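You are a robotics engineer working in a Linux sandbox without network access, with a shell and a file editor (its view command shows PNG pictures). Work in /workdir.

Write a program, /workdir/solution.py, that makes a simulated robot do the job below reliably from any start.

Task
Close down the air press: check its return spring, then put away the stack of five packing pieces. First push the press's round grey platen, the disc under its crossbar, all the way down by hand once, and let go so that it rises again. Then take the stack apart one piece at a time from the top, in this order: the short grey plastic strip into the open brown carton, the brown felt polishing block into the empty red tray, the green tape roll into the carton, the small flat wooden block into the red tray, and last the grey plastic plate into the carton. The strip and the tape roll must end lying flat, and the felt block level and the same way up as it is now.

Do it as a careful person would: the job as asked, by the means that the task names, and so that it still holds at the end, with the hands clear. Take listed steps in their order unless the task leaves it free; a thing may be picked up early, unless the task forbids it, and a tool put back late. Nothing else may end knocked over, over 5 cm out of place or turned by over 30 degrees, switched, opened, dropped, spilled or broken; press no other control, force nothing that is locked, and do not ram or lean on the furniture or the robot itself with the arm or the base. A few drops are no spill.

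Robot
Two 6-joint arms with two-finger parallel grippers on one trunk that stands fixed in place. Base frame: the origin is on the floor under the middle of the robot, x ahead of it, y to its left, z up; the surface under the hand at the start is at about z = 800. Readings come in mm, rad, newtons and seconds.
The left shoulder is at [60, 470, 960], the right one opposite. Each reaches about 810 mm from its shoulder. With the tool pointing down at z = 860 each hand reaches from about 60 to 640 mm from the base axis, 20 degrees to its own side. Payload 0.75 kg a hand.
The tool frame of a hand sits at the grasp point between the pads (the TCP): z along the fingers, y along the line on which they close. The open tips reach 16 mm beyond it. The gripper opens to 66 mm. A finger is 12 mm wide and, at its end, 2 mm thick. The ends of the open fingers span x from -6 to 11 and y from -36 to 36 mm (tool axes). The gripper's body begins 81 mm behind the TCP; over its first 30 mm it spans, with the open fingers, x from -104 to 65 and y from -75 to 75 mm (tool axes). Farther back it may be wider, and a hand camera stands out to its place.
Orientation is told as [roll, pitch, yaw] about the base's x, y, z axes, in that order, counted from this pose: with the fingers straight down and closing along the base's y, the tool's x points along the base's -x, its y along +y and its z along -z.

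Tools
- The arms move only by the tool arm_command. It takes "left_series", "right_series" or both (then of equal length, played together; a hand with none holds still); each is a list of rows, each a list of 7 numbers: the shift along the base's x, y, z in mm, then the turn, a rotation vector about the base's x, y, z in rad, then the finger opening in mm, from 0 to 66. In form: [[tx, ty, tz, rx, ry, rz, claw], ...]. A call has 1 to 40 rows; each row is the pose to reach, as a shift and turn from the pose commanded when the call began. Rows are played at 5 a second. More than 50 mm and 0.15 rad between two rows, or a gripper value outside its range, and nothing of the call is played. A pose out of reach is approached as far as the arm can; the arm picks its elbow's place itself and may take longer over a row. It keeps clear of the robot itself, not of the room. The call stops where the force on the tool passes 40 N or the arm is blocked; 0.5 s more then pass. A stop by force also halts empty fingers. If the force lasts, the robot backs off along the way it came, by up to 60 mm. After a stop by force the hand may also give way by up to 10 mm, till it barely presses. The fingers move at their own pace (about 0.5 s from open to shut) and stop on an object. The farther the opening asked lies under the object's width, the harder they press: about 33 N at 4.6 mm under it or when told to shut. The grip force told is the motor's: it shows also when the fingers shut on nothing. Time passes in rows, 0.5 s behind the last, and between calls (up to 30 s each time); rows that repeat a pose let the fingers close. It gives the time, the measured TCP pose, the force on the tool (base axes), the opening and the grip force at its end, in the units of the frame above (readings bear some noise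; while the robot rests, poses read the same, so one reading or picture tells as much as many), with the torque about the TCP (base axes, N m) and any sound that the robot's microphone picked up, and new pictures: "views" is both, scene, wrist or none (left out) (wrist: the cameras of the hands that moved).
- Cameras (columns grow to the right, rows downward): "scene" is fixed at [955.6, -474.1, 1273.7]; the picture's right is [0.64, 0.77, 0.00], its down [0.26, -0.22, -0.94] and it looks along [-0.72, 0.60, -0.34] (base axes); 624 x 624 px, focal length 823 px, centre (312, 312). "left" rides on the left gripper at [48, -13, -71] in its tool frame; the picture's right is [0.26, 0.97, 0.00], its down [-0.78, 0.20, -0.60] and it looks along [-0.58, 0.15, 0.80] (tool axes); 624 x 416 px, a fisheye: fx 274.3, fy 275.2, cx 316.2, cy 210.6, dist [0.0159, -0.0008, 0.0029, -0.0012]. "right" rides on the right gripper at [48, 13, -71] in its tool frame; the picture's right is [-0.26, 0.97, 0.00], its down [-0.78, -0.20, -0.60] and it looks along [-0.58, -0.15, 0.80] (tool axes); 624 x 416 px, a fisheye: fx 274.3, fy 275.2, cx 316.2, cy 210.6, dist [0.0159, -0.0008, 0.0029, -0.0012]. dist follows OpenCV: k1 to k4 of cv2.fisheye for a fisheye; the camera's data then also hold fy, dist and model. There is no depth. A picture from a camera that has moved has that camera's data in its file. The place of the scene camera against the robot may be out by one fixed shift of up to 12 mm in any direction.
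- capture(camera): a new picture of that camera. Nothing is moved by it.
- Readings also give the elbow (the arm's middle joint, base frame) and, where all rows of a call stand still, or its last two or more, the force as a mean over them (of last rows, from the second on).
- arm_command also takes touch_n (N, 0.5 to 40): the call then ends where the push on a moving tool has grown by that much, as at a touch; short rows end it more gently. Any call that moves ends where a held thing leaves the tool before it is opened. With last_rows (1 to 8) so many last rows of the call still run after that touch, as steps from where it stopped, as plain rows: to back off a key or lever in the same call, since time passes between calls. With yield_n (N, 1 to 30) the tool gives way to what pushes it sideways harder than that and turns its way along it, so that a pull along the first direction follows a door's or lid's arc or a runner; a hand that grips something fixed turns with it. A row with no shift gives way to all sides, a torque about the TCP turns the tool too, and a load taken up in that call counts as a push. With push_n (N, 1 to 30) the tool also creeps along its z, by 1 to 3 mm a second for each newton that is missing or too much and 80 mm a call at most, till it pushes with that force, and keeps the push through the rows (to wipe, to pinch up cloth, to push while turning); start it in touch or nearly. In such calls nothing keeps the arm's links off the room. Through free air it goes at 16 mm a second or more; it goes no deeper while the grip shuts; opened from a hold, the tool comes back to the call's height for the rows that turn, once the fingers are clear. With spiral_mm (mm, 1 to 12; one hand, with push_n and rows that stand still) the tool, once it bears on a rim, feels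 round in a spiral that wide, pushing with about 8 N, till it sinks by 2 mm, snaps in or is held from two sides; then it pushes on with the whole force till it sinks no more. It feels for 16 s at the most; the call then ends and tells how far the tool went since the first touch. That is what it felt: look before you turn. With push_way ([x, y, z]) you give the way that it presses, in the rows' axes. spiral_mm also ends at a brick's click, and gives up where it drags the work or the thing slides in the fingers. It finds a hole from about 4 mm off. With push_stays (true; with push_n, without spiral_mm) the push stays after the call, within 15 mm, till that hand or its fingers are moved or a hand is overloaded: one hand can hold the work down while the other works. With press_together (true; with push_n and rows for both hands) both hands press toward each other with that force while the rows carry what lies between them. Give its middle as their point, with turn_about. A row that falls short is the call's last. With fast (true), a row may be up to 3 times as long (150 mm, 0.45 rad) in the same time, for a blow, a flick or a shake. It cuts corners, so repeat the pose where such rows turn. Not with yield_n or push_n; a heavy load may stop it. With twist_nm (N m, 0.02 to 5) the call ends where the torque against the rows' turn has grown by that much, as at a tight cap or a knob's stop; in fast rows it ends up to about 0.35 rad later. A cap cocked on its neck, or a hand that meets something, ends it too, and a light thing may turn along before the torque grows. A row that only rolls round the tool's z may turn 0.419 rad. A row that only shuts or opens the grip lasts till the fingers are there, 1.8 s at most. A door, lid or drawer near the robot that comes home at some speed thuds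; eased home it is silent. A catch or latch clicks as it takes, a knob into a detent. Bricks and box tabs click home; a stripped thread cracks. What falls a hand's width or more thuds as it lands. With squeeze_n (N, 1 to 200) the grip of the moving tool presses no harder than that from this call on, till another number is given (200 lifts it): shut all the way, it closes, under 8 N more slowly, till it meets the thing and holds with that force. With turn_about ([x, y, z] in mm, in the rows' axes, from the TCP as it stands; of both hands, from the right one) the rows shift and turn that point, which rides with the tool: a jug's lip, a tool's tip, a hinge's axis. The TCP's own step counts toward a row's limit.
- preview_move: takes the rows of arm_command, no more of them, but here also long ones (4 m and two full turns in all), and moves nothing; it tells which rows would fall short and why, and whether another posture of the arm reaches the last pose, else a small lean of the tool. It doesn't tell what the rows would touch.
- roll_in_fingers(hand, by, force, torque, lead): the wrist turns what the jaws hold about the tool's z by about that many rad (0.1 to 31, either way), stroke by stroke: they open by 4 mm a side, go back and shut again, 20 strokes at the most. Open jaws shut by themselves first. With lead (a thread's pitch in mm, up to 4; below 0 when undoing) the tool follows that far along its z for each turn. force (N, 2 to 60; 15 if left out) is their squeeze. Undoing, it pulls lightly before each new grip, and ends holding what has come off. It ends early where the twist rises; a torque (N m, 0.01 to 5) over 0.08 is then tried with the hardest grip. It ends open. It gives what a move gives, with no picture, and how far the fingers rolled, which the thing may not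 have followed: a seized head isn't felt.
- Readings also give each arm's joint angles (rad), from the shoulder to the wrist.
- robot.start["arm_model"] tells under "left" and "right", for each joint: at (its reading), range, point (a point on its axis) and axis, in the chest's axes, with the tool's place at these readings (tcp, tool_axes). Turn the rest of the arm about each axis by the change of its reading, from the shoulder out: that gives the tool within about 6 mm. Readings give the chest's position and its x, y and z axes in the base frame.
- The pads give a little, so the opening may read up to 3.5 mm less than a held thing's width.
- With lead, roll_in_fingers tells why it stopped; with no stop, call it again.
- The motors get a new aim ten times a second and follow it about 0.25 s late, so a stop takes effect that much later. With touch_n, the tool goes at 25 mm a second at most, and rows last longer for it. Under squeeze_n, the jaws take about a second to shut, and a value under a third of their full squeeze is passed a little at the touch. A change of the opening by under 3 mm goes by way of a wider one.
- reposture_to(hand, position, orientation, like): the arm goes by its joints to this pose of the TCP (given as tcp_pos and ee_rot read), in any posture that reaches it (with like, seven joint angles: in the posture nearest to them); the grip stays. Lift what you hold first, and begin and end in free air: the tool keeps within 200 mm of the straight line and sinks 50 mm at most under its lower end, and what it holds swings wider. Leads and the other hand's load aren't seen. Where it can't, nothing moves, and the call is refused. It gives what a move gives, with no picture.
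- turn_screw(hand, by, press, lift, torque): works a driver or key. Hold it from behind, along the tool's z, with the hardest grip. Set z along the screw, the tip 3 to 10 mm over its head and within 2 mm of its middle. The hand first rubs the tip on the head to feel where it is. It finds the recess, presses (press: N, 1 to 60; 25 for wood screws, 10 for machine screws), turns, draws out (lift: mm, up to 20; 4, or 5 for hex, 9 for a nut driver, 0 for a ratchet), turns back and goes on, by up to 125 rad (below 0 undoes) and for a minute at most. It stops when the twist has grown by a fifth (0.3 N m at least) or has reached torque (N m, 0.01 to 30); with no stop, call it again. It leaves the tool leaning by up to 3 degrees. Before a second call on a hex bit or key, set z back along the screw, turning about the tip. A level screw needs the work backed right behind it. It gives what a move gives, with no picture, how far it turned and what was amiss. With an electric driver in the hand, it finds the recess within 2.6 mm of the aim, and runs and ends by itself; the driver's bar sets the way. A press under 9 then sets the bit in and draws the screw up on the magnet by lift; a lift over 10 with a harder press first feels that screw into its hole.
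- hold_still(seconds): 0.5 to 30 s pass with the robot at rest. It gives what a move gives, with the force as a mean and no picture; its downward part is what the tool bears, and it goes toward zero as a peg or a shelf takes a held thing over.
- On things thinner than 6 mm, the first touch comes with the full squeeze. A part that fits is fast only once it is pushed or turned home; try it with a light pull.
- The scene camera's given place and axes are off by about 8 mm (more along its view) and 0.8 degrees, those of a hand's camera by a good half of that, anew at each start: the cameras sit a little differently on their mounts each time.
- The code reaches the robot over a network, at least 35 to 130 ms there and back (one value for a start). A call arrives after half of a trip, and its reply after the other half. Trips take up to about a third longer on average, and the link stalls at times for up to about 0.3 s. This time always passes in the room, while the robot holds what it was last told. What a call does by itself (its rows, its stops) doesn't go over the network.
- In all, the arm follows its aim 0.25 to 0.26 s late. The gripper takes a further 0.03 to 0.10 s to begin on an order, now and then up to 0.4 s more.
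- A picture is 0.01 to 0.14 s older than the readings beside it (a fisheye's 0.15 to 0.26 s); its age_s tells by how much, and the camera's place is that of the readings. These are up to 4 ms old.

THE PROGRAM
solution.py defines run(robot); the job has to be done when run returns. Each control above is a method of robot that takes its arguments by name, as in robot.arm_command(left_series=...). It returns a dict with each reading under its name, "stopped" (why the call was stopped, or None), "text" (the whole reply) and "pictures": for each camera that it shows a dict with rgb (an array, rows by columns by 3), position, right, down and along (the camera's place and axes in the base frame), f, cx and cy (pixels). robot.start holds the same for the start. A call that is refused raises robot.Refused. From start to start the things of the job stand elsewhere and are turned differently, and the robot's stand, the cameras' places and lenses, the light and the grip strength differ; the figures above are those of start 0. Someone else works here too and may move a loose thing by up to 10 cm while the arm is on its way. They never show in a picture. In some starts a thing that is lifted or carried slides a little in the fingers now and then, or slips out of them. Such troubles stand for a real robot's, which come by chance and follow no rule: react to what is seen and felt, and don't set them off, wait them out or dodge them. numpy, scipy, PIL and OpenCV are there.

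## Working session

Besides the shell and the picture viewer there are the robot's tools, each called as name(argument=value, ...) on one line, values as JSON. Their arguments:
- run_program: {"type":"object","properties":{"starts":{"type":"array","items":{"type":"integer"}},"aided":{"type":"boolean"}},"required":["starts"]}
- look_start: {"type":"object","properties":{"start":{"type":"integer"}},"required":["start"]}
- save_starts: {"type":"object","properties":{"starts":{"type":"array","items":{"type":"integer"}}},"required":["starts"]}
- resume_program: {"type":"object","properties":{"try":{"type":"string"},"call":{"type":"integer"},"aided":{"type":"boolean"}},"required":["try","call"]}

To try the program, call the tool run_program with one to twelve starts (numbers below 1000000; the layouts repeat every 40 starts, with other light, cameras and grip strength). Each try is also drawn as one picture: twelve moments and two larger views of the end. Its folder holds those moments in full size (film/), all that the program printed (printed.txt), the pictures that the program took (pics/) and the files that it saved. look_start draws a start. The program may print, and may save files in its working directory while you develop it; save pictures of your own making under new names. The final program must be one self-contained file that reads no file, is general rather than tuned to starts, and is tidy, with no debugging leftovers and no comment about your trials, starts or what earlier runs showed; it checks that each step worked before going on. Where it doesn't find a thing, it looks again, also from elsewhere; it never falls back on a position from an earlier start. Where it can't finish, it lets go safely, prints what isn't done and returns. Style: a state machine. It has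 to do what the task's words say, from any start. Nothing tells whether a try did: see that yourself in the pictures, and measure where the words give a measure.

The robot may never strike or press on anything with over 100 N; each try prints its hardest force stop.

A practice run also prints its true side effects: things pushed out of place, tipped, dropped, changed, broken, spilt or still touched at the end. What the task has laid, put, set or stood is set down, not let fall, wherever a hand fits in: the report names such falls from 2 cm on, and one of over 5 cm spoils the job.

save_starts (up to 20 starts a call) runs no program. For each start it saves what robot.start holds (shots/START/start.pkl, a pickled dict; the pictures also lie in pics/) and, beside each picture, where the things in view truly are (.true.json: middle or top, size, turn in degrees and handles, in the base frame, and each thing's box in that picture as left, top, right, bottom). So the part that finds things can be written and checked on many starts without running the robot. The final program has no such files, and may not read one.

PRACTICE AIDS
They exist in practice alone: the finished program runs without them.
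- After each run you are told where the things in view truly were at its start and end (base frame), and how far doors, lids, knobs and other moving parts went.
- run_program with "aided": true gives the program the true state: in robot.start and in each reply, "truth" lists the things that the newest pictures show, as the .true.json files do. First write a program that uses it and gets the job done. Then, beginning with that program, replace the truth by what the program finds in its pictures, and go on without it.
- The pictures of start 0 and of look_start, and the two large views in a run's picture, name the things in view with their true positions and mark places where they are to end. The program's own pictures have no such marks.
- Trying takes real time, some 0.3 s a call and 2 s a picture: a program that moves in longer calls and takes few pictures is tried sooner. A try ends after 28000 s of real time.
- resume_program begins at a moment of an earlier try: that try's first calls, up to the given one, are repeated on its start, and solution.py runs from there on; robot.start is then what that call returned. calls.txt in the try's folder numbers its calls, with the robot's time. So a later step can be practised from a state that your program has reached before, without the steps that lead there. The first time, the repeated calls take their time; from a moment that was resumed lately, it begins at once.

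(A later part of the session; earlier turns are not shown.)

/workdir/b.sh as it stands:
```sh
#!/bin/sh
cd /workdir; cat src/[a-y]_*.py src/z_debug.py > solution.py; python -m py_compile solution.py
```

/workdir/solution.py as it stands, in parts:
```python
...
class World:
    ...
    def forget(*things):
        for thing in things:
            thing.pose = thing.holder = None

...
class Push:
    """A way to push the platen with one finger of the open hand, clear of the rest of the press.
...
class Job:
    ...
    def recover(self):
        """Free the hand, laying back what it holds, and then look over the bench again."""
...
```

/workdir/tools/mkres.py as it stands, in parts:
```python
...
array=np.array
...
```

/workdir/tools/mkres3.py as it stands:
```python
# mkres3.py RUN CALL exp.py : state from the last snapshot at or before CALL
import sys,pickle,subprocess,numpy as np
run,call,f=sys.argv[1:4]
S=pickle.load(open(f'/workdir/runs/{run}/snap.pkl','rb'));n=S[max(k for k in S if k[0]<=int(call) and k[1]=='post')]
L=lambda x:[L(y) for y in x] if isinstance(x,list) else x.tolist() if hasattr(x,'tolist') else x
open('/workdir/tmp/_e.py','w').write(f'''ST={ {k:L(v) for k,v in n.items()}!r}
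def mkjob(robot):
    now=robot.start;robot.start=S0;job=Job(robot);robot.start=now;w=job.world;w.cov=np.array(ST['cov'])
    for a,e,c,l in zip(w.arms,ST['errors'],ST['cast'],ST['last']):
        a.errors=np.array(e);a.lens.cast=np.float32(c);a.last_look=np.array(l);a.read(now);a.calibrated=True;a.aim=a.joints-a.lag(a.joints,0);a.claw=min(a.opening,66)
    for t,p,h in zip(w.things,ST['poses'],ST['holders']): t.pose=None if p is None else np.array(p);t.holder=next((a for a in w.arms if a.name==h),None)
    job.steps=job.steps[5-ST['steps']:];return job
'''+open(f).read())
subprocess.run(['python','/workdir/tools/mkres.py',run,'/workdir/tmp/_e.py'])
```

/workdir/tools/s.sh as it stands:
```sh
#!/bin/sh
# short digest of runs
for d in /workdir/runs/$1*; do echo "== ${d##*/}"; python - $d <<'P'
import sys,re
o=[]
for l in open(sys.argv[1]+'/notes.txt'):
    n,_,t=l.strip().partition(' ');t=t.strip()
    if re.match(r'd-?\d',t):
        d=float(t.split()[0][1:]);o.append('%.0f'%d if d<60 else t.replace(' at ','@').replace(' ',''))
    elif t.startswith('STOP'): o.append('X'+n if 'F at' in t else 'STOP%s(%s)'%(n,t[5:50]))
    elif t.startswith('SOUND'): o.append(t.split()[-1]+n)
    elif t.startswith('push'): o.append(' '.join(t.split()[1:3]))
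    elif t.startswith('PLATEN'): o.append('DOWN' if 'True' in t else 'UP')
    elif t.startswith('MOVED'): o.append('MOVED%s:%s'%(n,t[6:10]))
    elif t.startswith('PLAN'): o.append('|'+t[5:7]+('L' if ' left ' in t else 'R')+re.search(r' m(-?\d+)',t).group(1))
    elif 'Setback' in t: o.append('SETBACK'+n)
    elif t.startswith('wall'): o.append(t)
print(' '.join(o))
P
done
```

```bash
cd /workdir && cat tools/mkres.py; ls tmp/exp*.py; grep -l mkjob tmp/exp*.py; cat $(grep -l mkjob tmp/exp*.py | tail -1) | head -30
```

```text
import sys,pickle,glob,numpy as np
run,f=sys.argv[1:3]
S=pickle.load(open(f'/workdir/runs/{run}/log.pkl','rb'))[0]
S={k:v for k,v in S.items() if k not in('text','truth')}
S['pictures']={c:{k:(np.asarray(v).tolist()) for k,v in p.items() if k!='rgb'} for c,p in S['pictures'].items()}
src=''.join(open(f).read() for f in sorted(glob.glob('/workdir/src/[a-e]_*.py')))
src+=f'''
array=np.array
S0={S!r}
for p in S0['pictures'].values(): p['rgb']=np.zeros((416,624,3),'u1')
def mkarm(robot,h='right'):
    now=robot.start;robot.start=S0;a=Arm(robot,h);robot.start=now;a.read(now);return a
def info(a):
    P=a.forward(a.joints);u=unit(place(P,-a.hand*Z)-a.shoulder);t=unit(np.cross(Z,u))
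    return 'q',(a.joints*1e3).round().astype(int),P[:3,3],'Fr,t,p',np.array([u,t,np.cross(u,t)])@a.force,'|%.0f|'%norm(a.force)
'''+open(f).read()+open('/workdir/src/z_debug.py').read()
open('/workdir/solution.py','w').write(src)
tmp/exp1.py
tmp/exp10.py
tmp/exp11.py
tmp/exp12.py
tmp/exp13.py
tmp/exp14.py
tmp/exp15.py
tmp/exp16.py
tmp/exp17.py
tmp/exp18.py
tmp/exp19.py
tmp/exp2.py
tmp/exp20.py
tmp/exp21.py
tmp/exp3.py
tmp/exp4.py
tmp/exp5.py
tmp/exp6.py
tmp/exp7.py
tmp/exp8.py
tmp/exp9.py
tmp/exp14.py
tmp/exp15.py
tmp/exp16.py
tmp/exp17.py
tmp/exp21.py
def run(robot):
    job=mkjob(robot);job.pushed=True;a=job.arm=job.arms[1];a.aim=a.joints
    def show(t,r): a.read(r);builtins.print(str((t,(a.joints*100).round(),r['left_tcp_pos'],r['stopped'],[l[50:] for l in r['text'].split('\n') if 'reach' in l])))
    a.raise_elbow()
    for r in LOG[1:]: show(0,r)
    for d in (1,2,3,4,5):
        if a.joints[2]>.2: return
        u=unit(a.reach(a.joints));n=unit(Z-u[2]*u)
        show(d,robot.arm_command(left_series=[[*(u*s+n*h),0,0,0,40] for s,h in ((d,0),(d-1,30),(d,0),(d-1,-30),(-20,-35),(-20,-35))]))
```

```bash
cd /workdir && cat > tmp/exp22.py <<'E'
def run(robot):
    job=mkjob(robot);job.pushed=True;job.arm=job.arms[1];job.setbacks=1;job.world.forget(job.steps[0][0])
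    job.recover();job.run()
E
python tools/mkres3.py 066_start294 104 tmp/exp22.py; python -m py_compile solution.py; sed -n '103,106p' runs/066_start294/calls.txt | cut -c1-100
```

```text
103 283.4 s arm_command
104 284.3 s arm_command
105 286.5 s arm_command
106 288.5 s arm_command
```

resume_program(try="066_start294", call=104)

```text
start 294: the program ran to its end; ended at 487 s after 81 calls; force stops 1, the hardest at 40 N; side effects: none; picture: runs/067_start294/film.png
truly, at the start (base frame, mm): press platen middle [701.0, -143.0, 946.0], slid to -0.0 (shut 0.0, open 70.0); short grey plastic strip middle [410.0, -130.0, 882.0], turned -90.0 degrees; coaster carton middle [452.0, 58.0, 822.0], turned -109.0 degrees; felt polishing block middle [410.0, -130.0, 858.0], turned -90.0 degrees; red parts tray middle [392.0, -300.0, 816.0], turned -114.0 degrees; insulating tape middle [410.0, -130.0, 832.0], turned -90.0 degrees; wooden packing piece middle [410.0, -130.0, 819.0], turned -90.0 degrees; grey plastic plate middle [410.0, -130.0, 807.0], turned -90.0 degrees; clamp pad middle [577.0, -234.0, 830.0], slid to -0.0 (shut 0.0, open 30.0); pine blank middle [622.0, 147.0, 834.0], turned -88.0 degrees; pine blank middle [621.0, 147.0, 822.0], turned -88.0 degrees
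truly, at the end (base frame, mm): press platen middle [701.0, -143.0, 946.0], slid to -0.0 (shut 0.0, open 70.0); short grey plastic strip middle [465.0, 55.0, 812.0], turned -128.0 degrees; coaster carton middle [434.0, 69.0, 822.0], turned -110.0 degrees; felt polishing block middle [395.0, -330.0, 820.0], turned 18.0 degrees; red parts tray middle [392.0, -300.0, 816.0], turned -114.0 degrees; insulating tape middle [426.0, 88.0, 813.0], turned 105.0 degrees; wooden packing piece middle [393.0, -269.0, 808.0], turned 17.0 degrees; grey plastic plate middle [435.0, 73.0, 830.0], turned -110.0 degrees; clear acrylic offcut middle [494.0, -504.0, 755.0], turned -108.0 degrees
truly, parts that move: press platen slides from 0 (shut) to 70 (open) mm: -0 at the start, -0 to 70 on the way, -0 at the end; clamp pad slides from 0 (shut) to 30 (open) mm: -0 at the start, -0 to -0 on the way, -0 at the end; fittings drawer slides from 0 (shut) to 340 (open) mm: 0 at the start, 0 to 0 on the way, 0 at the end; transfer pusher slides from 0 (shut) to 122 (open) mm: -0 at the start, -0 to -0 on the way, -0 at the end; packing drawer slides from 0 (shut) to 340 (open) mm: 0 at the start, 0 to 0 on the way, 0 at the end
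81 The job is done.
```

```bash
cd /workdir; d=$(ls -d runs/* | tail -1); echo $d; grep -v ' look ' $d/notes.txt | cut -c1-190 | head -50
```

```text
runs/067_start294
13 locate red tray 5 True [ 389.9 -303.9  816. ] y66 t0 [1113. 1205.]
13 locate carton 5 True [434.5  67.7 822.4] y159 t0 [823. 835.]
13 locate red tray 5 True [ 389.8 -304.   816. ] y66 t0 [1113. 1204.]
13 locate carton 5 True [434.5  67.8 822.4] y159 t0 [823. 834.]
13 locate red tray 5 True [ 389.7 -303.8  816. ] y66 t0 [1113. 1206.]
13 locate carton 5 True [434.3  67.6 822.4] y159 t0 [823. 835.]
13 locate tape roll 5 True [436.8  65.9 822.5] y-148 t19 [507. 515.]
13 survey red t[ 389.8 -303.9  816. ] y66 t0; carto[434.6  67.8 822.4] y159 t0; strip[466.5  55.  812.1] y50 t1; press[ 699.1 -148.   800. ] y-1 t0 t320
14 PLAN tape roll left w12 m8.8 [455.9  79.  839.1] y106 t12
21  grasp w13.8 miss [-1.   0.4 -2.9]
36  laid [429.3  87.2 811.9] y83 t11 cont [433.1  68.  822.4] y160 t0 off [ 5.   0.6 -0.1 -1.4 10.4 -0.9] gaps [10.6 16.5] t378
37 PLAN wooden block right w43 m9.1 [ 402.4 -132.9  832.8] y-180 t6
44  grasp w41.8 miss [ 0.8 -1.   0.9]
58  laid [ 391.  -274.   806.4] y-163 t3 cont [ 389.7 -303.4  816.1] y66 t0 off [ 2.7 -0.  -0.5  2.   1.6  0.1] gaps [12.8 12.2] t435
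58 PLAN plate right w51 m5.9 [ 407.9 -136.4  821.7] y90 t34
66  grasp w50.2 miss [-0.3 -0.3 -0.9]
80  laid [433.1  70.2 831. ] y70 t1 cont [431.8  66.4 822.4] y160 t0 off [ 0.1  0.5 -3.4 -0.7  0.4  0.4] gaps [ 9.1 12. ] t479
81 PRINT The job is done.
81 wall robot 428 all 964 cpu 16
```

```bash
cd /workdir && cat > tmp/exp23.py <<'E'
def run(robot):
    job=mkjob(robot);a=job.arm=job.arms[1];job.setbacks=1;a.aim=a.joints;a.claw=66
    p=job.push=Push(a,job.press,1,1);p.numbers=np.array([1,-2.4,27.9,23.4/57,-147.9/57,-16.1/57,.507]);job.tried=[p.kind]
    job.choose_grasp=job.finish
    job.recover();job.run()
E
python tools/mkres3.py 066_start291 98 tmp/exp23.py; python -m py_compile solution.py
```

```text
(no output)
```

resume_program(try="066_start291", call=99)

```text
start 291: the program ran to its end; ended at 399 s after 34 calls; force stops 32, the hardest at 61 N; side effects: none; picture: runs/068_start291/film.png
truly, at the start (base frame, mm): press platen middle [651.0, -93.0, 946.0], slid to -0.0 (shut 0.0, open 70.0); short grey plastic strip middle [360.0, -80.0, 882.0], turned -90.0 degrees; coaster carton middle [341.0, 95.0, 822.0], turned 158.0 degrees; felt polishing block middle [360.0, -80.0, 858.0], turned -90.0 degrees; red parts tray middle [323.0, -251.0, 816.0], turned -102.0 degrees; insulating tape middle [360.0, -80.0, 832.0], turned -90.0 degrees; wooden packing piece middle [360.0, -80.0, 819.0], turned -90.0 degrees; grey plastic plate middle [360.0, -80.0, 807.0], turned -90.0 degrees; clamp pad middle [527.0, -184.0, 830.0], slid to -0.0 (shut 0.0, open 30.0); pine blank middle [572.0, 197.0, 834.0], turned -88.0 degrees; pine blank middle [571.0, 197.0, 822.0], turned -88.0 degrees; pine blank middle [572.0, 197.0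, 810.0], turned -90.0 degrees; fittings drawer middle [356.0, -7.0, 675.0], slid to 0.0 (shut 0.0, open 340.0); blue parts box middle [570.0, 255.0, 822.0], turned -90.0 degrees
truly, at the end (base frame, mm): press platen middle [651.0, -93.0, 946.0], slid to -0.0 (shut 0.0, open 70.0); short grey plastic strip middle [360.0, -80.0, 882.0], turned -90.0 degrees; coaster carton middle [341.0, 95.0, 822.0], turned 158.0 degrees; felt polishing block middle [360.0, -80.0, 858.0], turned -90.0 degrees; red parts tray middle [323.0, -251.0, 816.0], turned -102.0 degrees; insulating tape middle [360.0, -80.0, 832.0], turned -90.0 degrees; wooden packing piece middle [360.0, -80.0, 819.0], turned -90.0 degrees; grey plastic plate middle [360.0, -80.0, 807.0], turned -90.0 degrees; clear acrylic offcut middle [444.0, -454.0, 755.0], turned -108.0 degrees; long grey plastic bar middle [520.0, -531.0, 809.0], turned -90.0 degrees; cork pad middle [565.0, 465.0, 811.0], turned -90.0 degrees; mill door middle [474.0, -823.0, 1110.0], turned to 0.0 degrees (shut 0.0, open 110.0); green cork tray middle [565.0, 465.0, 809.0], turned -90.0 degrees; pine blank middle [569.0, 312.0, 834.0], turned -89.0 degrees; cork scrap middle [627.0, -439.0, 879.0], turned -90.0 degrees; pine blank middle [570.0, 314.0, 822.0], turned -91.0 degrees
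truly, parts that move: press platen slides from 0 (shut) to 70 (open) mm: -0 at the start, -0 to 70 on the way, -0 at the end; clamp pad slides from 0 (shut) to 30 (open) mm: -0 at the start, -0 to -0 on the way, -0 at the end; fittings drawer slides from 0 (shut) to 340 (open) mm: 0 at the start, 0 to 0 on the way, 0 at the end; transfer pusher slides from 0 (shut) to 122 (open) mm: -0 at the start, -0 to -0 on the way, -0 at the end; mill door turns from 0 (shut) to 110 (open) degrees: 0 at the start, 0 to 0 on the way, 0 at the end
34 Not done: the strip is not laid in the carton; the felt block is not laid in the red tray; the tape roll is no
```

```bash
cd /workdir; d=$(ls -d runs/* | tail -1); echo $d; grep -v 'locate' $d/notes.txt | cut -c1-190 | head -50
```

```text
runs/068_start291
1 STOP stopped in row 6 (left hand): F at 40 N  6
2 STOP stopped in row 6 (left hand): F at 40 N  6
3  d-21.9 at 0,39 F23,-9
4  d-51.2 at 1,53 F4,-6
17 survey red t[ 322.7 -248.7  816. ] y78 t0; carto[336.   99.2 822.5] y-111 t0; strip[357.6 -75.6 882. ] y90 t0; press[649.  -86.9 800. ] y1 t0 t327
19  look pr:657/752
21  look pr:660/727
23 push right 2.6 [ -1.   -4.4  25.8 -30.4  17.5  11.3  45.7]
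24  d-2.0 at -4,25 F-25,18
25  d30.2 at -8,25 F26,19
26  d28.9 at -4,27 F9,21
27  d57.5 at -7,26 F7,22
28  d57.6 at -7,27 F15,17
29 SOUND heard: thud
29  d69.3 at -7,27 F8,30
30  d-12.1 at -1,26 F-5,-7
31  d-46.1 at -3,35 F23,-8
32 PLATEN down False
34 PRINT Not done: the strip is not laid in the carton; the felt block is not laid in the red tray; the tape roll is not laid in the carton; the wooden block is not laid in the red tray; the
34 wall robot 226 all 786 cpu 48
```

```bash
cd /workdir && ./b.sh
```

```text
(no output)
```

run_program(starts=[291,294,301,302,303,304,305,306,307,309,322,323])

```text
start 291: the program ran to its end; ended at 449 s after 161 calls; force stops 1, the hardest at 40 N; side effects: none; picture: runs/069_start291/film.png
truly, at the start (base frame, mm): press platen middle [651.0, -93.0, 946.0], slid to -0.0 (shut 0.0, open 70.0); short grey plastic strip middle [360.0, -80.0, 882.0], turned -90.0 degrees; coaster carton middle [341.0, 95.0, 822.0], turned 158.0 degrees; felt polishing block middle [360.0, -80.0, 858.0], turned -90.0 degrees; red parts tray middle [323.0, -251.0, 816.0], turned -102.0 degrees; insulating tape middle [360.0, -80.0, 832.0], turned -90.0 degrees; wooden packing piece middle [360.0, -80.0, 819.0], turned -90.0 degrees; grey plastic plate middle [360.0, -80.0, 807.0], turned -90.0 degrees; clamp pad middle [527.0, -184.0, 830.0], slid to -0.0 (shut 0.0, open 30.0); pine blank middle [572.0, 197.0, 834.0], turned -88.0 degrees; pine blank middle [571.0, 197.0, 822.0], turned -88.0 degrees; pine blank middle [572.0, 197.0, 810.0], turned -90.0 degrees; fittings drawer middle [356.0, -7.0, 675.0], slid to 0.0 (shut 0.0, open 340.0); blue parts box middle [570.0, 255.0, 822.0], turned -90.0 degrees
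truly, at the end (base frame, mm): press platen middle [651.0, -93.0, 946.0], slid to -0.0 (shut 0.0, open 70.0); short grey plastic strip middle [357.0, 82.0, 812.0], turned -138.0 degrees; coaster carton middle [340.0, 94.0, 822.0], turned 158.0 degrees; felt polishing block middle [331.0, -280.0, 820.0], turned 28.0 degrees; red parts tray middle [323.0, -251.0, 816.0], turned -102.0 degrees; insulating tape middle [330.0, 119.0, 813.0], turned 105.0 degrees; wooden packing piece middle [317.0, -219.0, 808.0], turned 28.0 degrees; grey plastic plate middle [342.0, 104.0, 830.0], turned -18.0 degrees; clear acrylic offcut middle [444.0, -454.0, 755.0], turned -108.0 degrees; long grey plastic bar middle [520.0, -531.0, 809.0], turned -90.0 degrees; cork pad middle [565.0, 465.0, 811.0], turned -90.0 degrees; cork pad middle [566.0, 463.0, 808.0], turned -93.0 degrees; cork scrap middle [607.0, -438.0, 879.0], turned -90.0 degrees; green cork tray middle [565.0, 465.0, 809.0], turned -90.0 degrees; pine blank middle [569.0, 312.0, 834.0], turned -89.0 degrees; mill door middle [474.0, -823.0, 1110.0], turned to 0.0 degrees (shut 0.0, open 110.0)
truly, parts that move: press platen slides from 0 (shut) to 70 (open) mm: -0 at the start, -0 to 70 on the way, -0 at the end; clamp pad slides from 0 (shut) to 30 (open) mm: -0 at the start, -0 to -0 on the way, -0 at the end; fittings drawer slides from 0 (shut) to 340 (open) mm: 0 at the start, 0 to 0 on the way, 0 at the end; transfer pusher slides from 0 (shut) to 122 (open) mm: -0 at the start, -0 to -0 on the way, -0 at the end; mill door turns from 0 (shut) to 110 (open) degrees: 0 at the start, 0 to 0 on the way, 0 at the end
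161 The job is done.

start 294: the program ran to its end; ended at 414 s after 151 calls; force stops 0; side effects: none; picture: runs/069_start294/film.png
truly, at the start (base frame, mm): press platen middle [701.0, -143.0, 946.0], slid to -0.0 (shut 0.0, open 70.0); short grey plastic strip middle [410.0, -130.0, 882.0], turned -90.0 degrees; coaster carton middle [452.0, 58.0, 822.0], turned -109.0 degrees; felt polishing block middle [410.0, -130.0, 858.0], turned -90.0 degrees; red parts tray middle [392.0, -300.0, 816.0], turned -114.0 degrees; insulating tape middle [410.0, -130.0, 832.0], turned -90.0 degrees; wooden packing piece middle [410.0, -130.0, 819.0], turned -90.0 degrees; grey plastic plate middle [410.0, -130.0, 807.0], turned -90.0 degrees; clamp pad middle [577.0, -234.0, 830.0], slid to -0.0 (shut 0.0, open 30.0); pine blank middle [622.0, 147.0, 834.0], turned -88.0 degrees; pine blank middle [621.0, 147.0, 822.0], turned -88.0 degrees
truly, at the end (base frame, mm): press platen middle [701.0, -143.0, 946.0], slid to -0.0 (shut 0.0, open 70.0); short grey plastic strip middle [433.0, 70.0, 812.0], turned -94.0 degrees; coaster carton middle [455.0, 58.0, 822.0], turned -109.0 degrees; felt polishing block middle [396.0, -328.0, 820.0], turned -161.0 degrees; red parts tray middle [392.0, -300.0, 816.0], turned -114.0 degrees; insulating tape middle [484.0, 70.0, 813.0], turned -41.0 degrees; wooden packing piece middle [392.0, -267.0, 808.0], turned 17.0 degrees; grey plastic plate middle [463.0, 60.0, 830.0], turned -109.0 degrees; clear acrylic offcut middle [494.0, -504.0, 755.0], turned -108.0 degrees
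truly, parts that move: press platen slides from 0 (shut) to 70 (open) mm: -0 at the start, -0 to 70 on the way, -0 at the end; clamp pad slides from 0 (shut) to 30 (open) mm: -0 at the start, -0 to -0 on the way, -0 at the end; fittings drawer slides from 0 (shut) to 340 (open) mm: 0 at the start, 0 to 0 on the way, 0 at the end; transfer pusher slides from 0 (shut) to 122 (open) mm: -0 at the start, -0 to -0 on the way, -0 at the end; black vacuum lever turns from -25 (shut) to 25 (open) degrees: -25 at the start, -25 to -25 on the way, -25 at the end; packing drawer slides from 0 (shut) to 340 (open) mm: 0 at the start, 0 to 0 on the way, 0 at the end
151 The job is done.

start 301: the program ran to its end; ended at 458 s after 156 calls; force stops 0; side effects: none; picture: runs/069_start301/film.png
truly, at the start (base frame, mm): press platen middle [651.0, -143.0, 946.0], slid to -0.0 (shut 0.0, open 70.0); short grey plastic strip middle [360.0, -130.0, 882.0], turned -90.0 degrees; coaster carton middle [408.0, 50.0, 822.0], turned -95.0 degrees; felt polishing block middle [360.0, -130.0, 858.0], turned -90.0 degrees; red parts tray middle [330.0, -279.0, 816.0], turned 72.0 degrees; insulating tape middle [360.0, -130.0, 832.0], turned -90.0 degrees; wooden packing piece middle [360.0, -130.0, 819.0], turned -90.0 degrees; grey plastic plate middle [360.0, -130.0, 807.0], turned -90.0 degrees; clamp pad middle [527.0, -234.0, 830.0], slid to -0.0 (shut 0.0, open 30.0); pine blank middle [572.0, 147.0, 834.0], turned -88.0 degrees; black suction head middle [653.0, -395.0, 885.0], turned -90.0 degrees; pine blank middle [571.0, 147.0, 822.0], turned -88.0 degrees; grooved pine coaster middle [669.0, -264.0, 864.0], turned -90.0 degrees; pine blank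 middle [572.0, 147.0, 810.0], turned -90.0 degrees; transfer pusher middle [681.0, -369.0, 873.0], slid to -0.0 (shut 0.0, open 122.0); blue parts box middle [570.0, 205.0, 822.0], turned -90.0 degrees
truly, at the end (base frame, mm): press platen middle [651.0, -143.0, 946.0], slid to -0.0 (shut 0.0, open 70.0); short grey plastic strip middle [387.0, 50.0, 812.0], turned 105.0 degrees; coaster carton middle [410.0, 51.0, 822.0], turned -95.0 degrees; felt polishing block middle [338.0, -305.0, 820.0], turned 21.0 degrees; red parts tray middle [330.0, -279.0, 816.0], turned 72.0 degrees; insulating tape middle [430.0, 67.0, 813.0], turned -12.0 degrees; wooden packing piece middle [324.0, -248.0, 808.0], turned 22.0 degrees; grey plastic plate middle [415.0, 55.0, 830.0], turned 85.0 degrees; clear acrylic offcut middle [444.0, -504.0, 755.0], turned -108.0 degrees; long grey plastic bar middle [520.0, -581.0, 809.0], turned -90.0 degrees; cork scrap middle [607.0, -487.0, 879.0], turned -90.0 degrees; cork scrap middle [627.0, -489.0, 879.0], turned -90.0 degrees; clamp pad middle [527.0, -234.0, 830.0], slid to -0.0 (shut 0.0, open 30.0)
truly, parts that move: press platen slides from 0 (shut) to 70 (open) mm: -0 at the start, -0 to 70 on the way, -0 at the end; clamp pad slides from 0 (shut) to 30 (open) mm: -0 at the start, -0 to -0 on the way, -0 at the end; transfer pusher slides from 0 (shut) to 122 (open) mm: -0 at the start, -0 to -0 on the way, -0 at the end; fittings drawer slides from 0 (shut) to 340 (open) mm: 0 at the start, 0 to 0 on the way, 0 at the end; tools drawer slides from 0 (shut) to 340 (open) mm: 0 at the start, 0 to 0 on the way, 0 at the end
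156 The job is done.

start 302: the program ran to its end; ended at 446 s after 161 calls; force stops 0; side effects: none; picture: runs/069_start302/film.png
truly, at the start (base frame, mm): press platen middle [651.0, -43.0, 946.0], slid to -0.0 (shut 0.0, open 70.0); short grey plastic strip middle [360.0, -30.0, 882.0], turned -90.0 degrees; coaster carton middle [407.0, 189.0, 822.0], turned 97.0 degrees; felt polishing block middle [360.0, -30.0, 858.0], turned -90.0 degrees; red parts tray middle [338.0, -161.0, 816.0], turned 178.0 degrees; insulating tape middle [360.0, -30.0, 832.0], turned -90.0 degrees; wooden packing piece middle [360.0, -30.0, 819.0], turned -90.0 degrees; grey plastic plate middle [360.0, -30.0, 807.0], turned -90.0 degrees; clamp pad middle [527.0, -134.0, 830.0], slid to -0.0 (shut 0.0, open 30.0); pine blank middle [572.0, 247.0, 834.0], turned -88.0 degrees; pine blank middle [571.0, 247.0, 822.0], turned -88.0 degrees; pine blank middle [572.0, 247.0, 810.0], turned -90.0 degrees
truly, at the end (base frame, mm): press platen middle [651.0, -43.0, 946.0], slid to -0.0 (shut 0.0, open 70.0); short grey plastic strip middle [403.0, 169.0, 812.0], turned -23.0 degrees; coaster carton middle [407.0, 189.0, 822.0], turned 96.0 degrees; felt polishing block middle [365.0, -149.0, 820.0], turned 130.0 degrees; red parts tray middle [338.0, -161.0, 816.0], turned 178.0 degrees; insulating tape middle [426.0, 211.0, 813.0], turned 13.0 degrees; wooden packing piece middle [311.0, -172.0, 808.0], turned 129.0 degrees; grey plastic plate middle [414.0, 191.0, 830.0], turned 96.0 degrees; mill door middle [474.0, -773.0, 1110.0], turned to 0.0 degrees (shut 0.0, open 110.0); clear acrylic offcut middle [444.0, -404.0, 755.0], turned -108.0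 degrees; long grey plastic bar middle [520.0, -481.0, 809.0], turned -90.0 degrees; pine blank middle [569.0, 362.0, 834.0], turned -89.0 degrees; cork scrap middle [607.0, -387.0, 879.0], turned -90.0 degrees; cork pad middle [565.0, 515.0, 811.0], turned -90.0 degrees; green cork tray middle [565.0, 515.0, 809.0], turned -90.0 degrees
truly, parts that move: press platen slides from 0 (shut) to 70 (open) mm: -0 at the start, -0 to 70 on the way, -0 at the end; clamp pad slides from 0 (shut) to 30 (open) mm: -0 at the start, -0 to -0 on the way, -0 at the end; fittings drawer slides from 0 (shut) to 340 (open) mm: 0 at the start, 0 to 0 on the way, 0 at the end; transfer pusher slides from 0 (shut) to 122 (open) mm: -0 at the start, -0 to -0 on the way, -0 at the end; mill door turns from 0 (shut) to 110 (open) degrees: 0 at the start, 0 to 0 on the way, 0 at the end; black vacuum lever turns from -25 (shut) to 25 (open) degrees: -25 at the start, -25 to -25 on the way, -25 at the end
161 The job is done.

start 303: the program ran to its end; ended at 414 s after 154 calls; force stops 1, the hardest at 40 N; side effects: none; picture: runs/069_start303/film.png
truly, at the start (base frame, mm): press platen middle [701.0, -143.0, 946.0], slid to -0.0 (shut 0.0, open 70.0); short grey plastic strip middle [410.0, -130.0, 882.0], turned -90.0 degrees; coaster carton middle [454.0, 59.0, 822.0], turned -65.0 degrees; felt polishing block middle [410.0, -130.0, 858.0], turned -90.0 degrees; red parts tray middle [336.0, -296.0, 816.0], turned 146.0 degrees; insulating tape middle [410.0, -130.0, 832.0], turned -90.0 degrees; wooden packing piece middle [410.0, -130.0, 819.0], turned -90.0 degrees; grey plastic plate middle [410.0, -130.0, 807.0], turned -90.0 degrees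; clamp pad middle [577.0, -234.0, 830.0], slid to -0.0 (shut 0.0, open 30.0); black suction head middle [703.0, -395.0, 885.0], turned -90.0 degrees; clear acrylic offcut middle [494.0, -504.0, 755.0], turned -108.0 degrees; pine blank middle [622.0, 147.0, 834.0], turned -88.0 degrees; pine blank middle [621.0, 147.0, 822.0], turned -88.0 degrees
truly, at the end (base frame, mm): press platen middle [701.0, -143.0, 946.0], slid to -0.0 (shut 0.0, open 70.0); short grey plastic strip middle [447.0, 82.0, 812.0], turned -140.0 degrees; coaster carton middle [454.0, 59.0, 822.0], turned -65.0 degrees; felt polishing block middle [306.0, -294.0, 820.0], turned -83.0 degrees; red parts tray middle [336.0, -296.0, 816.0], turned 147.0 degrees; insulating tape middle [479.0, 53.0, 813.0], turned -89.0 degrees; wooden packing piece middle [364.0, -302.0, 808.0], turned -83.0 degrees; grey plastic plate middle [461.0, 61.0, 830.0], turned -155.0 degrees; clear acrylic offcut middle [494.0, -504.0, 755.0], turned -108.0 degrees
truly, parts that move: press platen slides from 0 (shut) to 70 (open) mm: -0 at the start, -0 to 70 on the way, -0 at the end; clamp pad slides from 0 (shut) to 30 (open) mm: -0 at the start, -0 to -0 on the way, -0 at the end; fittings drawer slides from 0 (shut) to 340 (open) mm: 0 at the start, 0 to 0 on the way, 0 at the end; transfer pusher slides from 0 (shut) to 122 (open) mm: -0 at the start, -0 to -0 on the way, -0 at the end; packing drawer slides from 0 (shut) to 340 (open) mm: 0 at the start, 0 to 0 on the way, 0 at the end
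154 The job is done.

start 304: the program ran to its end; ended at 461 s after 168 calls; force stops 1, the hardest at 40 N; side effects: none; picture: runs/069_start304/film.png
truly, at the start (base frame, mm): press platen middle [651.0, -93.0, 946.0], slid to -0.0 (shut 0.0, open 70.0); short grey plastic strip middle [360.0, -80.0, 882.0], turned -90.0 degrees; coaster carton middle [403.0, 120.0, 822.0], turned -97.0 degrees; felt polishing block middle [360.0, -80.0, 858.0], turned -90.0 degrees; red parts tray middle [313.0, -274.0, 816.0], turned 169.0 degrees; insulating tape middle [360.0, -80.0, 832.0], turned -90.0 degrees; wooden packing piece middle [360.0, -80.0, 819.0], turned -90.0 degrees; grey plastic plate middle [360.0, -80.0, 807.0], turned -90.0 degrees; clamp pad middle [527.0, -184.0, 830.0], slid to -0.0 (shut 0.0, open 30.0); pine blank middle [572.0, 197.0, 834.0], turned -88.0 degrees; pine blank middle [571.0, 197.0, 822.0], turned -88.0 degrees; grooved pine coaster middle [669.0, -214.0, 864.0], turned -90.0 degrees; black suction head middle [653.0, -345.0, 885.0], turned -90.0 degrees; pine blank middle [572.0, 197.0, 810.0], turned -90.0 degrees; fittings drawer middle [356.0, -7.0, 675.0], slid to 0.0 (shut 0.0, open 340.0)
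truly, at the end (base frame, mm): press platen middle [651.0, -93.0, 946.0], slid to -0.0 (shut 0.0, open 70.0); short grey plastic strip middle [425.0, 117.0, 812.0], turned 63.0 degrees; coaster carton middle [403.0, 120.0, 822.0], turned -97.0 degrees; felt polishing block middle [286.0, -283.0, 820.0], turned -60.0 degrees; red parts tray middle [313.0, -274.0, 816.0], turned 169.0 degrees; insulating tape middle [387.0, 142.0, 813.0], turned 127.0 degrees; wooden packing piece middle [342.0, -265.0, 808.0], turned -61.0 degrees; grey plastic plate middle [402.0, 131.0, 830.0], turned -1.0 degrees; clear acrylic offcut middle [444.0, -454.0, 755.0], turned -108.0 degrees; long grey plastic bar middle [520.0, -531.0, 809.0], turned -90.0 degrees; green cork tray middle [565.0, 465.0, 809.0], turned -90.0 degrees; mill door middle [474.0, -823.0, 1110.0], turned to 0.0 degrees (shut 0.0, open 110.0); cork scrap middle [627.0, -439.0, 879.0], turned -90.0 degrees; pine blank middle [569.0, 312.0, 834.0], turned -89.0 degrees
truly, parts that move: press platen slides from 0 (shut) to 70 (open) mm: -0 at the start, -0 to 70 on the way, -0 at the end; clamp pad slides from 0 (shut) to 30 (open) mm: -0 at the start, -0 to -0 on the way, -0 at the end; fittings drawer slides from 0 (shut) to 340 (open) mm: 0 at the start, 0 to 0 on the way, 0 at the end; transfer pusher slides from 0 (shut) to 122 (open) mm: -0 at the start, -0 to -0 on the way, -0 at the end; mill door turns from 0 (shut) to 110 (open) degrees: 0 at the start, 0 to 0 on the way, 0 at the end; black vacuum lever turns from -25 (shut) to 25 (open) degrees: -25 at the start, -25 to -25 on the way, -25 at the end
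168 The job is done.

start 305: the program ran to its end; ended at 422 s after 154 calls; force stops 1, the hardest at 40 N; side effects: none; picture: runs/069_start305/film.png
truly, at the start (base frame, mm): press platen middle [651.0, -143.0, 946.0], slid to -0.0 (shut 0.0, open 70.0); short grey plastic strip middle [360.0, -130.0, 882.0], turned -90.0 degrees; coaster carton middle [405.0, 26.0, 822.0], turned -32.0 degrees; felt polishing block middle [360.0, -130.0, 858.0], turned -90.0 degrees; red parts tray middle [342.0, -296.0, 816.0], turned -168.0 degrees; insulating tape middle [360.0, -130.0, 832.0], turned -90.0 degrees; wooden packing piece middle [360.0, -130.0, 819.0], turned -90.0 degrees; grey plastic plate middle [360.0, -130.0, 807.0], turned -90.0 degrees; pine blank middle [572.0, 147.0, 834.0], turned -88.0 degrees; pine blank middle [571.0, 147.0, 822.0], turned -88.0 degrees; clamp pad middle [527.0, -234.0, 830.0], slid to -0.0 (shut 0.0, open 30.0); pine blank middle [572.0, 147.0, 810.0], turned -90.0 degrees; blue parts box middle [570.0, 205.0, 822.0], turned -90.0 degrees; fittings drawer middle [356.0, -57.0, 675.0], slid to 0.0 (shut 0.0, open 340.0); pine blank middle [569.0, 262.0, 834.0], turned -89.0 degrees
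truly, at the end (base frame, mm): press platen middle [651.0, -143.0, 946.0], slid to -0.0 (shut 0.0, open 70.0); short grey plastic strip middle [386.0, 30.0, 812.0], turned 84.0 degrees; coaster carton middle [405.0, 26.0, 822.0], turned -32.0 degrees; felt polishing block middle [363.0, -278.0, 820.0], turned -38.0 degrees; red parts tray middle [342.0, -296.0, 816.0], turned -168.0 degrees; insulating tape middle [435.0, 30.0, 813.0], turned -38.0 degrees; wooden packing piece middle [318.0, -317.0, 808.0], turned 142.0 degrees; grey plastic plate middle [413.0, 25.0, 830.0], turned -122.0 degrees; clear acrylic offcut middle [444.0, -504.0, 755.0], turned -108.0 degrees; long grey plastic bar middle [520.0, -581.0, 809.0], turned -90.0 degrees; cork pad middle [565.0, 415.0, 811.0], turned -90.0 degrees; green cork tray middle [565.0, 415.0, 809.0], turned -90.0 degrees
truly, parts that move: press platen slides from 0 (shut) to 70 (open) mm: -0 at the start, -0 to 70 on the way, -0 at the end; clamp pad slides from 0 (shut) to 30 (open) mm: -0 at the start, -0 to -0 on the way, -0 at the end; fittings drawer slides from 0 (shut) to 340 (open) mm: 0 at the start, 0 to 0 on the way, 0 at the end; tools drawer slides from 0 (shut) to 340 (open) mm: 0 at the start, 0 to 0 on the way, 0 at the end; transfer pusher slides from 0 (shut) to 122 (open) mm: -0 at the start, -0 to -0 on the way, -0 at the end
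154 The job is done.

start 306: the program ran to its end; ended at 447 s after 157 calls; force stops 0; side effects: none; picture: runs/069_start306/film.png
truly, at the start (base frame, mm): press platen middle [651.0, -93.0, 946.0], slid to -0.0 (shut 0.0, open 70.0); short grey plastic strip middle [360.0, -80.0, 882.0], turned -90.0 degrees; coaster carton middle [394.0, 143.0, 822.0], turned 20.0 degrees; felt polishing block middle [360.0, -80.0, 858.0], turned -90.0 degrees; red parts tray middle [317.0, -242.0, 816.0], turned -174.0 degrees; insulating tape middle [360.0, -80.0, 832.0], turned -90.0 degrees; wooden packing piece middle [360.0, -80.0, 819.0], turned -90.0 degrees; grey plastic plate middle [360.0, -80.0, 807.0], turned -90.0 degrees; clamp pad middle [527.0, -184.0, 830.0], slid to -0.0 (shut 0.0, open 30.0); pine blank middle [572.0, 197.0, 834.0], turned -88.0 degrees; pine blank middle [571.0, 197.0, 822.0], turned -88.0 degrees; pine blank middle [572.0, 197.0, 810.0], turned -90.0 degrees; black suction head middle [653.0, -345.0, 885.0], turned -90.0 degrees; grooved pine coaster middle [669.0, -214.0, 864.0], turned -90.0 degrees; fittings drawer middle [356.0, -7.0, 675.0], slid to 0.0 (shut 0.0, open 340.0)
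truly, at the end (base frame, mm): press platen middle [651.0, -93.0, 946.0], slid to -0.0 (shut 0.0, open 70.0); short grey plastic strip middle [374.0, 137.0, 812.0], turned -91.0 degrees; coaster carton middle [394.0, 143.0, 822.0], turned 20.0 degrees; felt polishing block middle [342.0, -226.0, 820.0], turned 137.0 degrees; red parts tray middle [317.0, -242.0, 816.0], turned -174.0 degrees; insulating tape middle [421.0, 131.0, 813.0], turned -29.0 degrees; wooden packing piece middle [291.0, -257.0, 808.0], turned 137.0 degrees; grey plastic plate middle [400.0, 133.0, 830.0], turned -150.0 degrees; clear acrylic offcut middle [444.0, -454.0, 755.0], turned -108.0 degrees; long grey plastic bar middle [520.0, -531.0, 809.0], turned -90.0 degrees; cork pad middle [565.0, 465.0, 811.0], turned -90.0 degrees; mill door middle [474.0, -823.0, 1110.0], turned to 0.0 degrees (shut 0.0, open 110.0); green cork tray middle [565.0, 465.0, 809.0], turned -90.0 degrees; pine blank middle [569.0, 312.0, 834.0], turned -89.0 degrees; cork scrap middle [627.0, -439.0, 879.0], turned -90.0 degrees; pine blank middle [570.0, 314.0, 822.0], turned -90.0 degrees
truly, parts that move: press platen slides from 0 (shut) to 70 (open) mm: -0 at the start, -0 to 70 on the way, -0 at the end; clamp pad slides from 0 (shut) to 30 (open) mm: -0 at the start, -0 to -0 on the way, -0 at the end; fittings drawer slides from 0 (shut) to 340 (open) mm: 0 at the start, 0 to 0 on the way, 0 at the end; transfer pusher slides from 0 (shut) to 122 (open) mm: -0 at the start, -0 to -0 on the way, -0 at the end; mill door turns from 0 (shut) to 110 (open) degrees: 0 at the start, 0 to 0 on the way, 0 at the end
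157 The job is done.

start 307: the program ran to its end; ended at 426 s after 152 calls; force stops 0; side effects: none; picture: runs/069_start307/film.png
truly, at the start (base frame, mm): press platen middle [651.0, -93.0, 946.0], slid to -0.0 (shut 0.0, open 70.0); short grey plastic strip middle [360.0, -80.0, 882.0], turned -90.0 degrees; coaster carton middle [356.0, 141.0, 822.0], turned 130.0 degrees; felt polishing block middle [360.0, -80.0, 858.0], turned -90.0 degrees; red parts tray middle [341.0, -261.0, 816.0], turned -54.0 degrees; insulating tape middle [360.0, -80.0, 832.0], turned -90.0 degrees; wooden packing piece middle [360.0, -80.0, 819.0], turned -90.0 degrees; grey plastic plate middle [360.0, -80.0, 807.0], turned -90.0 degrees; clamp pad middle [527.0, -184.0, 830.0], slid to -0.0 (shut 0.0, open 30.0); pine blank middle [572.0, 197.0, 834.0], turned -88.0 degrees; pine blank middle [571.0, 197.0, 822.0], turned -88.0 degrees; pine blank middle [572.0, 197.0, 810.0], turned -90.0 degrees; fittings drawer middle [356.0, -7.0, 675.0], slid to 0.0 (shut 0.0, open 340.0); blue parts box middle [570.0, 255.0, 822.0], turned -90.0 degrees
truly, at the end (base frame, mm): press platen middle [651.0, -93.0, 946.0], slid to -0.0 (shut 0.0, open 70.0); short grey plastic strip middle [346.0, 156.0, 812.0], turned -160.0 degrees; coaster carton middle [356.0, 141.0, 822.0], turned 130.0 degrees; felt polishing block middle [368.0, -273.0, 820.0], turned -102.0 degrees; red parts tray middle [341.0, -261.0, 816.0], turned -54.0 degrees; insulating tape middle [355.0, 111.0, 813.0], turned -102.0 degrees; wooden packing piece middle [312.0, -249.0, 808.0], turned 79.0 degrees; grey plastic plate middle [352.0, 132.0, 830.0], turned 130.0 degrees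; clear acrylic offcut middle [444.0, -454.0, 755.0], turned -108.0 degrees; long grey plastic bar middle [520.0, -531.0, 809.0], turned -90.0 degrees; cork scrap middle [607.0, -438.0, 879.0], turned -90.0 degrees; cork pad middle [565.0, 465.0, 811.0], turned -90.0 degrees; cork pad middle [566.0, 463.0, 808.0], turned -93.0 degrees; cork pad middle [566.0, 466.0, 805.0], turned -88.0 degrees; green cork tray middle [565.0, 465.0, 809.0], turned -90.0 degrees; mill door middle [474.0, -823.0, 1110.0], turned to 0.0 degrees (shut 0.0, open 110.0)
truly, parts that move: press platen slides from 0 (shut) to 70 (open) mm: -0 at the start, -0 to 70 on the way, -0 at the end; clamp pad slides from 0 (shut) to 30 (open) mm: -0 at the start, -0 to -0 on the way, -0 at the end; fittings drawer slides from 0 (shut) to 340 (open) mm: 0 at the start, 0 to 0 on the way, 0 at the end; transfer pusher slides from 0 (shut) to 122 (open) mm: -0 at the start, -0 to -0 on the way, -0 at the end; mill door turns from 0 (shut) to 110 (open) degrees: 0 at the start, 0 to 0 on the way, 0 at the end
152 The job is done.

start 309: the program ran to its end; ended at 446 s after 161 calls; force stops 2, the hardest at 40 N; side effects: none; picture: runs/069_start309/film.png
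truly, at the start (base frame, mm): press platen middle [651.0, -93.0, 946.0], slid to -0.0 (shut 0.0, open 70.0); short grey plastic strip middle [360.0, -80.0, 882.0], turned -90.0 degrees; coaster carton middle [406.0, 61.0, 822.0], turned -83.0 degrees; felt polishing block middle [360.0, -80.0, 858.0], turned -90.0 degrees; red parts tray middle [295.0, -260.0, 816.0], turned -136.0 degrees; insulating tape middle [360.0, -80.0, 832.0], turned -90.0 degrees; wooden packing piece middle [360.0, -80.0, 819.0], turned -90.0 degrees; grey plastic plate middle [360.0, -80.0, 807.0], turned -90.0 degrees; clamp pad middle [527.0, -184.0, 830.0], slid to -0.0 (shut 0.0, open 30.0); pine blank middle [572.0, 197.0, 834.0], turned -88.0 degrees; pine blank middle [571.0, 197.0, 822.0], turned -88.0 degrees; blue parts box middle [570.0, 255.0, 822.0], turned -90.0 degrees
truly, at the end (base frame, mm): press platen middle [651.0, -93.0, 946.0], slid to -0.0 (shut 0.0, open 70.0); short grey plastic strip middle [415.0, 38.0, 812.0], turned -8.0 degrees; coaster carton middle [406.0, 61.0, 822.0], turned -84.0 degrees; felt polishing block middle [302.0, -231.0, 820.0], turned -7.0 degrees; red parts tray middle [292.0, -258.0, 816.0], turned -137.0 degrees; insulating tape middle [430.0, 82.0, 813.0], turned -102.0 degrees; wooden packing piece middle [287.0, -289.0, 808.0], turned -6.0 degrees; grey plastic plate middle [419.0, 65.0, 830.0], turned -75.0 degrees; clear acrylic offcut middle [444.0, -454.0, 755.0], turned -108.0 degrees; long grey plastic bar middle [520.0, -531.0, 809.0], turned -90.0 degrees; cork scrap middle [607.0, -437.0, 879.0], turned -90.0 degrees; pine blank middle [569.0, 312.0, 834.0], turned -89.0 degrees; mill door middle [474.0, -823.0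, 1110.0], turned to 0.0 degrees (shut 0.0, open 110.0); cork scrap middle [627.0, -439.0, 879.0], turned -90.0 degrees; pine blank middle [570.0, 314.0, 822.0], turned -90.0 degrees
truly, parts that move: press platen slides from 0 (shut) to 70 (open) mm: -0 at the start, -0 to 70 on the way, -0 at the end; clamp pad slides from 0 (shut) to 30 (open) mm: -0 at the start, -0 to -0 on the way, -0 at the end; fittings drawer slides from 0 (shut) to 340 (open) mm: 0 at the start, 0 to 0 on the way, 0 at the end; transfer pusher slides from 0 (shut) to 122 (open) mm: -0 at the start, -0 to -0 on the way, -0 at the end; mill door turns from 0 (shut) to 110 (open) degrees: 0 at the start, 0 to 0 on the way, 0 at the end
161 The job is done.

start 322: the program ran to its end; ended at 414 s after 162 calls; force stops 3, the hardest at 42 N; side effects: none; picture: runs/069_start322/film.png
truly, at the start (base frame, mm): press platen middle [701.0, -143.0, 946.0], slid to -0.0 (shut 0.0, open 70.0); short grey plastic strip middle [410.0, -130.0, 882.0], turned -90.0 degrees; coaster carton middle [448.0, 25.0, 822.0], turned -31.0 degrees; felt polishing block middle [410.0, -130.0, 858.0], turned -90.0 degrees; red parts tray middle [387.0, -280.0, 816.0], turned 0.0 degrees; insulating tape middle [410.0, -130.0, 832.0], turned -90.0 degrees; wooden packing piece middle [410.0, -130.0, 819.0], turned -90.0 degrees; grey plastic plate middle [410.0, -130.0, 807.0], turned -90.0 degrees; clamp pad middle [577.0, -234.0, 830.0], slid to -0.0 (shut 0.0, open 30.0); pine blank middle [622.0, 147.0, 834.0], turned -88.0 degrees; black suction head middle [703.0, -395.0, 885.0], turned -90.0 degrees
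truly, at the end (base frame, mm): press platen middle [701.0, -143.0, 946.0], slid to -0.0 (shut 0.0, open 70.0); short grey plastic strip middle [429.0, 32.0, 812.0], turned -96.0 degrees; coaster carton middle [448.0, 25.0, 822.0], turned -31.0 degrees; felt polishing block middle [413.0, -266.0, 820.0], turned 132.0 degrees; red parts tray middle [387.0, -278.0, 816.0], turned 0.0 degrees; insulating tape middle [476.0, 36.0, 813.0], turned -5.0 degrees; wooden packing piece middle [361.0, -293.0, 808.0], turned -50.0 degrees; grey plastic plate middle [454.0, 27.0, 830.0], turned -122.0 degrees; clear acrylic offcut middle [494.0, -504.0, 755.0], turned -108.0 degrees
truly, parts that move: press platen slides from 0 (shut) to 70 (open) mm: -0 at the start, -0 to 70 on the way, -0 at the end; clamp pad slides from 0 (shut) to 30 (open) mm: -0 at the start, -0 to -0 on the way, -0 at the end; fittings drawer slides from 0 (shut) to 340 (open) mm: 0 at the start, 0 to 0 on the way, 0 at the end; transfer pusher slides from 0 (shut) to 122 (open) mm: -0 at the start, -0 to -0 on the way, -0 at the end; packing drawer slides from 0 (shut) to 340 (open) mm: 0 at the start, 0 to 0 on the way, 0 at the end
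162 The job is done.

start 323: the program ran to its end; ended at 468 s after 167 calls; force stops 0; side effects: none; picture: runs/069_start323/film.png
truly, at the start (base frame, mm): press platen middle [701.0, -93.0, 946.0], slid to -0.0 (shut 0.0, open 70.0); short grey plastic strip middle [410.0, -80.0, 882.0], turned -90.0 degrees; coaster carton middle [466.0, 76.0, 822.0], turned -171.0 degrees; felt polishing block middle [410.0, -80.0, 858.0], turned -90.0 degrees; red parts tray middle [349.0, -269.0, 816.0], turned 163.0 degrees; insulating tape middle [410.0, -80.0, 832.0], turned -90.0 degrees; wooden packing piece middle [410.0, -80.0, 819.0], turned -90.0 degrees; grey plastic plate middle [410.0, -80.0, 807.0], turned -90.0 degrees; clamp pad middle [577.0, -184.0, 830.0], slid to -0.0 (shut 0.0, open 30.0); pine blank middle [622.0, 197.0, 834.0], turned -88.0 degrees
truly, at the end (base frame, mm): press platen middle [701.0, -93.0, 946.0], slid to -0.0 (shut 0.0, open 70.0); short grey plastic strip middle [446.0, 66.0, 812.0], turned -97.0 degrees; coaster carton middle [466.0, 76.0, 822.0], turned -171.0 degrees; felt polishing block middle [379.0, -261.0, 820.0], turned 117.0 degrees; red parts tray middle [349.0, -270.0, 816.0], turned 163.0 degrees; insulating tape middle [490.0, 59.0, 813.0], turned -35.0 degrees; wooden packing piece middle [321.0, -278.0, 808.0], turned 119.0 degrees; grey plastic plate middle [469.0, 63.0, 830.0], turned -5.0 degrees; clear acrylic offcut middle [494.0, -454.0, 755.0], turned -108.0 degrees; long grey plastic bar middle [570.0, -531.0, 809.0], turned -90.0 degrees
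truly, parts that move: press platen slides from 0 (shut) to 70 (open) mm: -0 at the start, -0 to 70 on the way, -0 at the end; clamp pad slides from 0 (shut) to 30 (open) mm: -0 at the start, -0 to -0 on the way, -0 at the end; fittings drawer slides from 0 (shut) to 340 (open) mm: 0 at the start, 0 to 0 on the way, 0 at the end; transfer pusher slides from 0 (shut) to 122 (open) mm: -0 at the start, -0 to -0 on the way, -0 at the end; packing drawer slides from 0 (shut) to 340 (open) mm: 0 at the start, 0 to 0 on the way, 0 at the end; black vacuum lever turns from -25 (shut) to 25 (open) degrees: -25 at the start, -25 to -25 on the way, -25 at the end
167 The job is done.
```

```bash
cd /workdir; sh tools/s.sh 069
```

```text
== 069_start291
right 2.6 -0 20 21 X32 19 50 50 thud36 d70.5@-6,26F13,29 -16 -50 UP |stR4 |feR8 |taL4 |woR9 |plL5 wall robot 712 all 1026 cpu 102
== 069_start294
right 3.2 -1 26 25 53 53 thud34 d70.3@-10,26F-10,32 -15 -44 UP |stR3 |feR8 |taL3 |woR9 |plR3 wall robot 694 all 1003 cpu 102
== 069_start301
right 6.6 -1 28 28 53 53 thud35 d69.6@2,23F16,29 -9 -40 UP |stR4 |feR8 |taL4 |woR9 |plR5 wall robot 756 all 1063 cpu 103
== 069_start302
left 7.1 -4 24 25 54 54 thud34 d67.2@5,22F-11,32 -13 -47 UP |stL4 |feR8 |taL5 |woR9 |plL6 wall robot 747 all 1048 cpu 106
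== 069_start303
right 2.4 -2 27 27 53 53 thud34 d67.4@-7,27F-6,32 X35 -16 -41 UP |stR2 |feR8 |taL2 |woR9 |plR4 wall robot 657 all 969 cpu 103
== 069_start304
right 3.1 -2 26 25 53 52 thud34 d70.0@-7,26F7,29 X35 -9 -44 UP |stL3 |feR8 |taL4 |woR8 |plL5 wall robot 769 all 1074 cpu 107
== 069_start305
right 5.8 -2 30 29 X33 42 thud35 d67.4@6,24F-3,28 d67.6@6,25F-9,34 -11 -46 UP |stR4 |feR8 |taL3 |woR9 |plR5 wall robot 663 all 978 cpu 102
== 069_start306
right 3.1 -0 26 27 52 53 thud34 d69.8@-7,26F-8,32 -14 -43 UP |stL3 |feR8 |taL4 |woR9 |plL5 wall robot 678 all 991 cpu 103
== 069_start307
right 3.4 -0 28 26 50 50 thud34 d71.4@-8,25F-5,30 -19 -48 UP |stL3 |feR8 |taL3 |woR9 |plL4 wall robot 654 all 961 cpu 100
== 069_start309
right 2.5 -3 30 30 57 57 X34 thud34 53 d68.1@-5,26F1,26 X37 -11 -44 UP |stL3 |feR8 |taL4 |woR9 |plL5 wall robot 680 all 995 cpu 108
== 069_start322
right 2.9 -3 32 32 X33 28 50 51 X37 44 X39 thud39 54 d69.1@-8,25F-1,31 -18 -44 UP |stR4 |feR8 |taR2 |woR9 |plR4 wall robot 650 all 955 cpu 104
== 069_start323
right -0.2 -2 23 22 54 53 thud35 d70.5@-14,-25F6,26 -5 -34 UP STOP39(stopped in row 9 (right hand): the arm was bl) |stL1 |feR8 |taL3 |woR9 |plL4 wall robot 697 all 1010 cpu 103
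```

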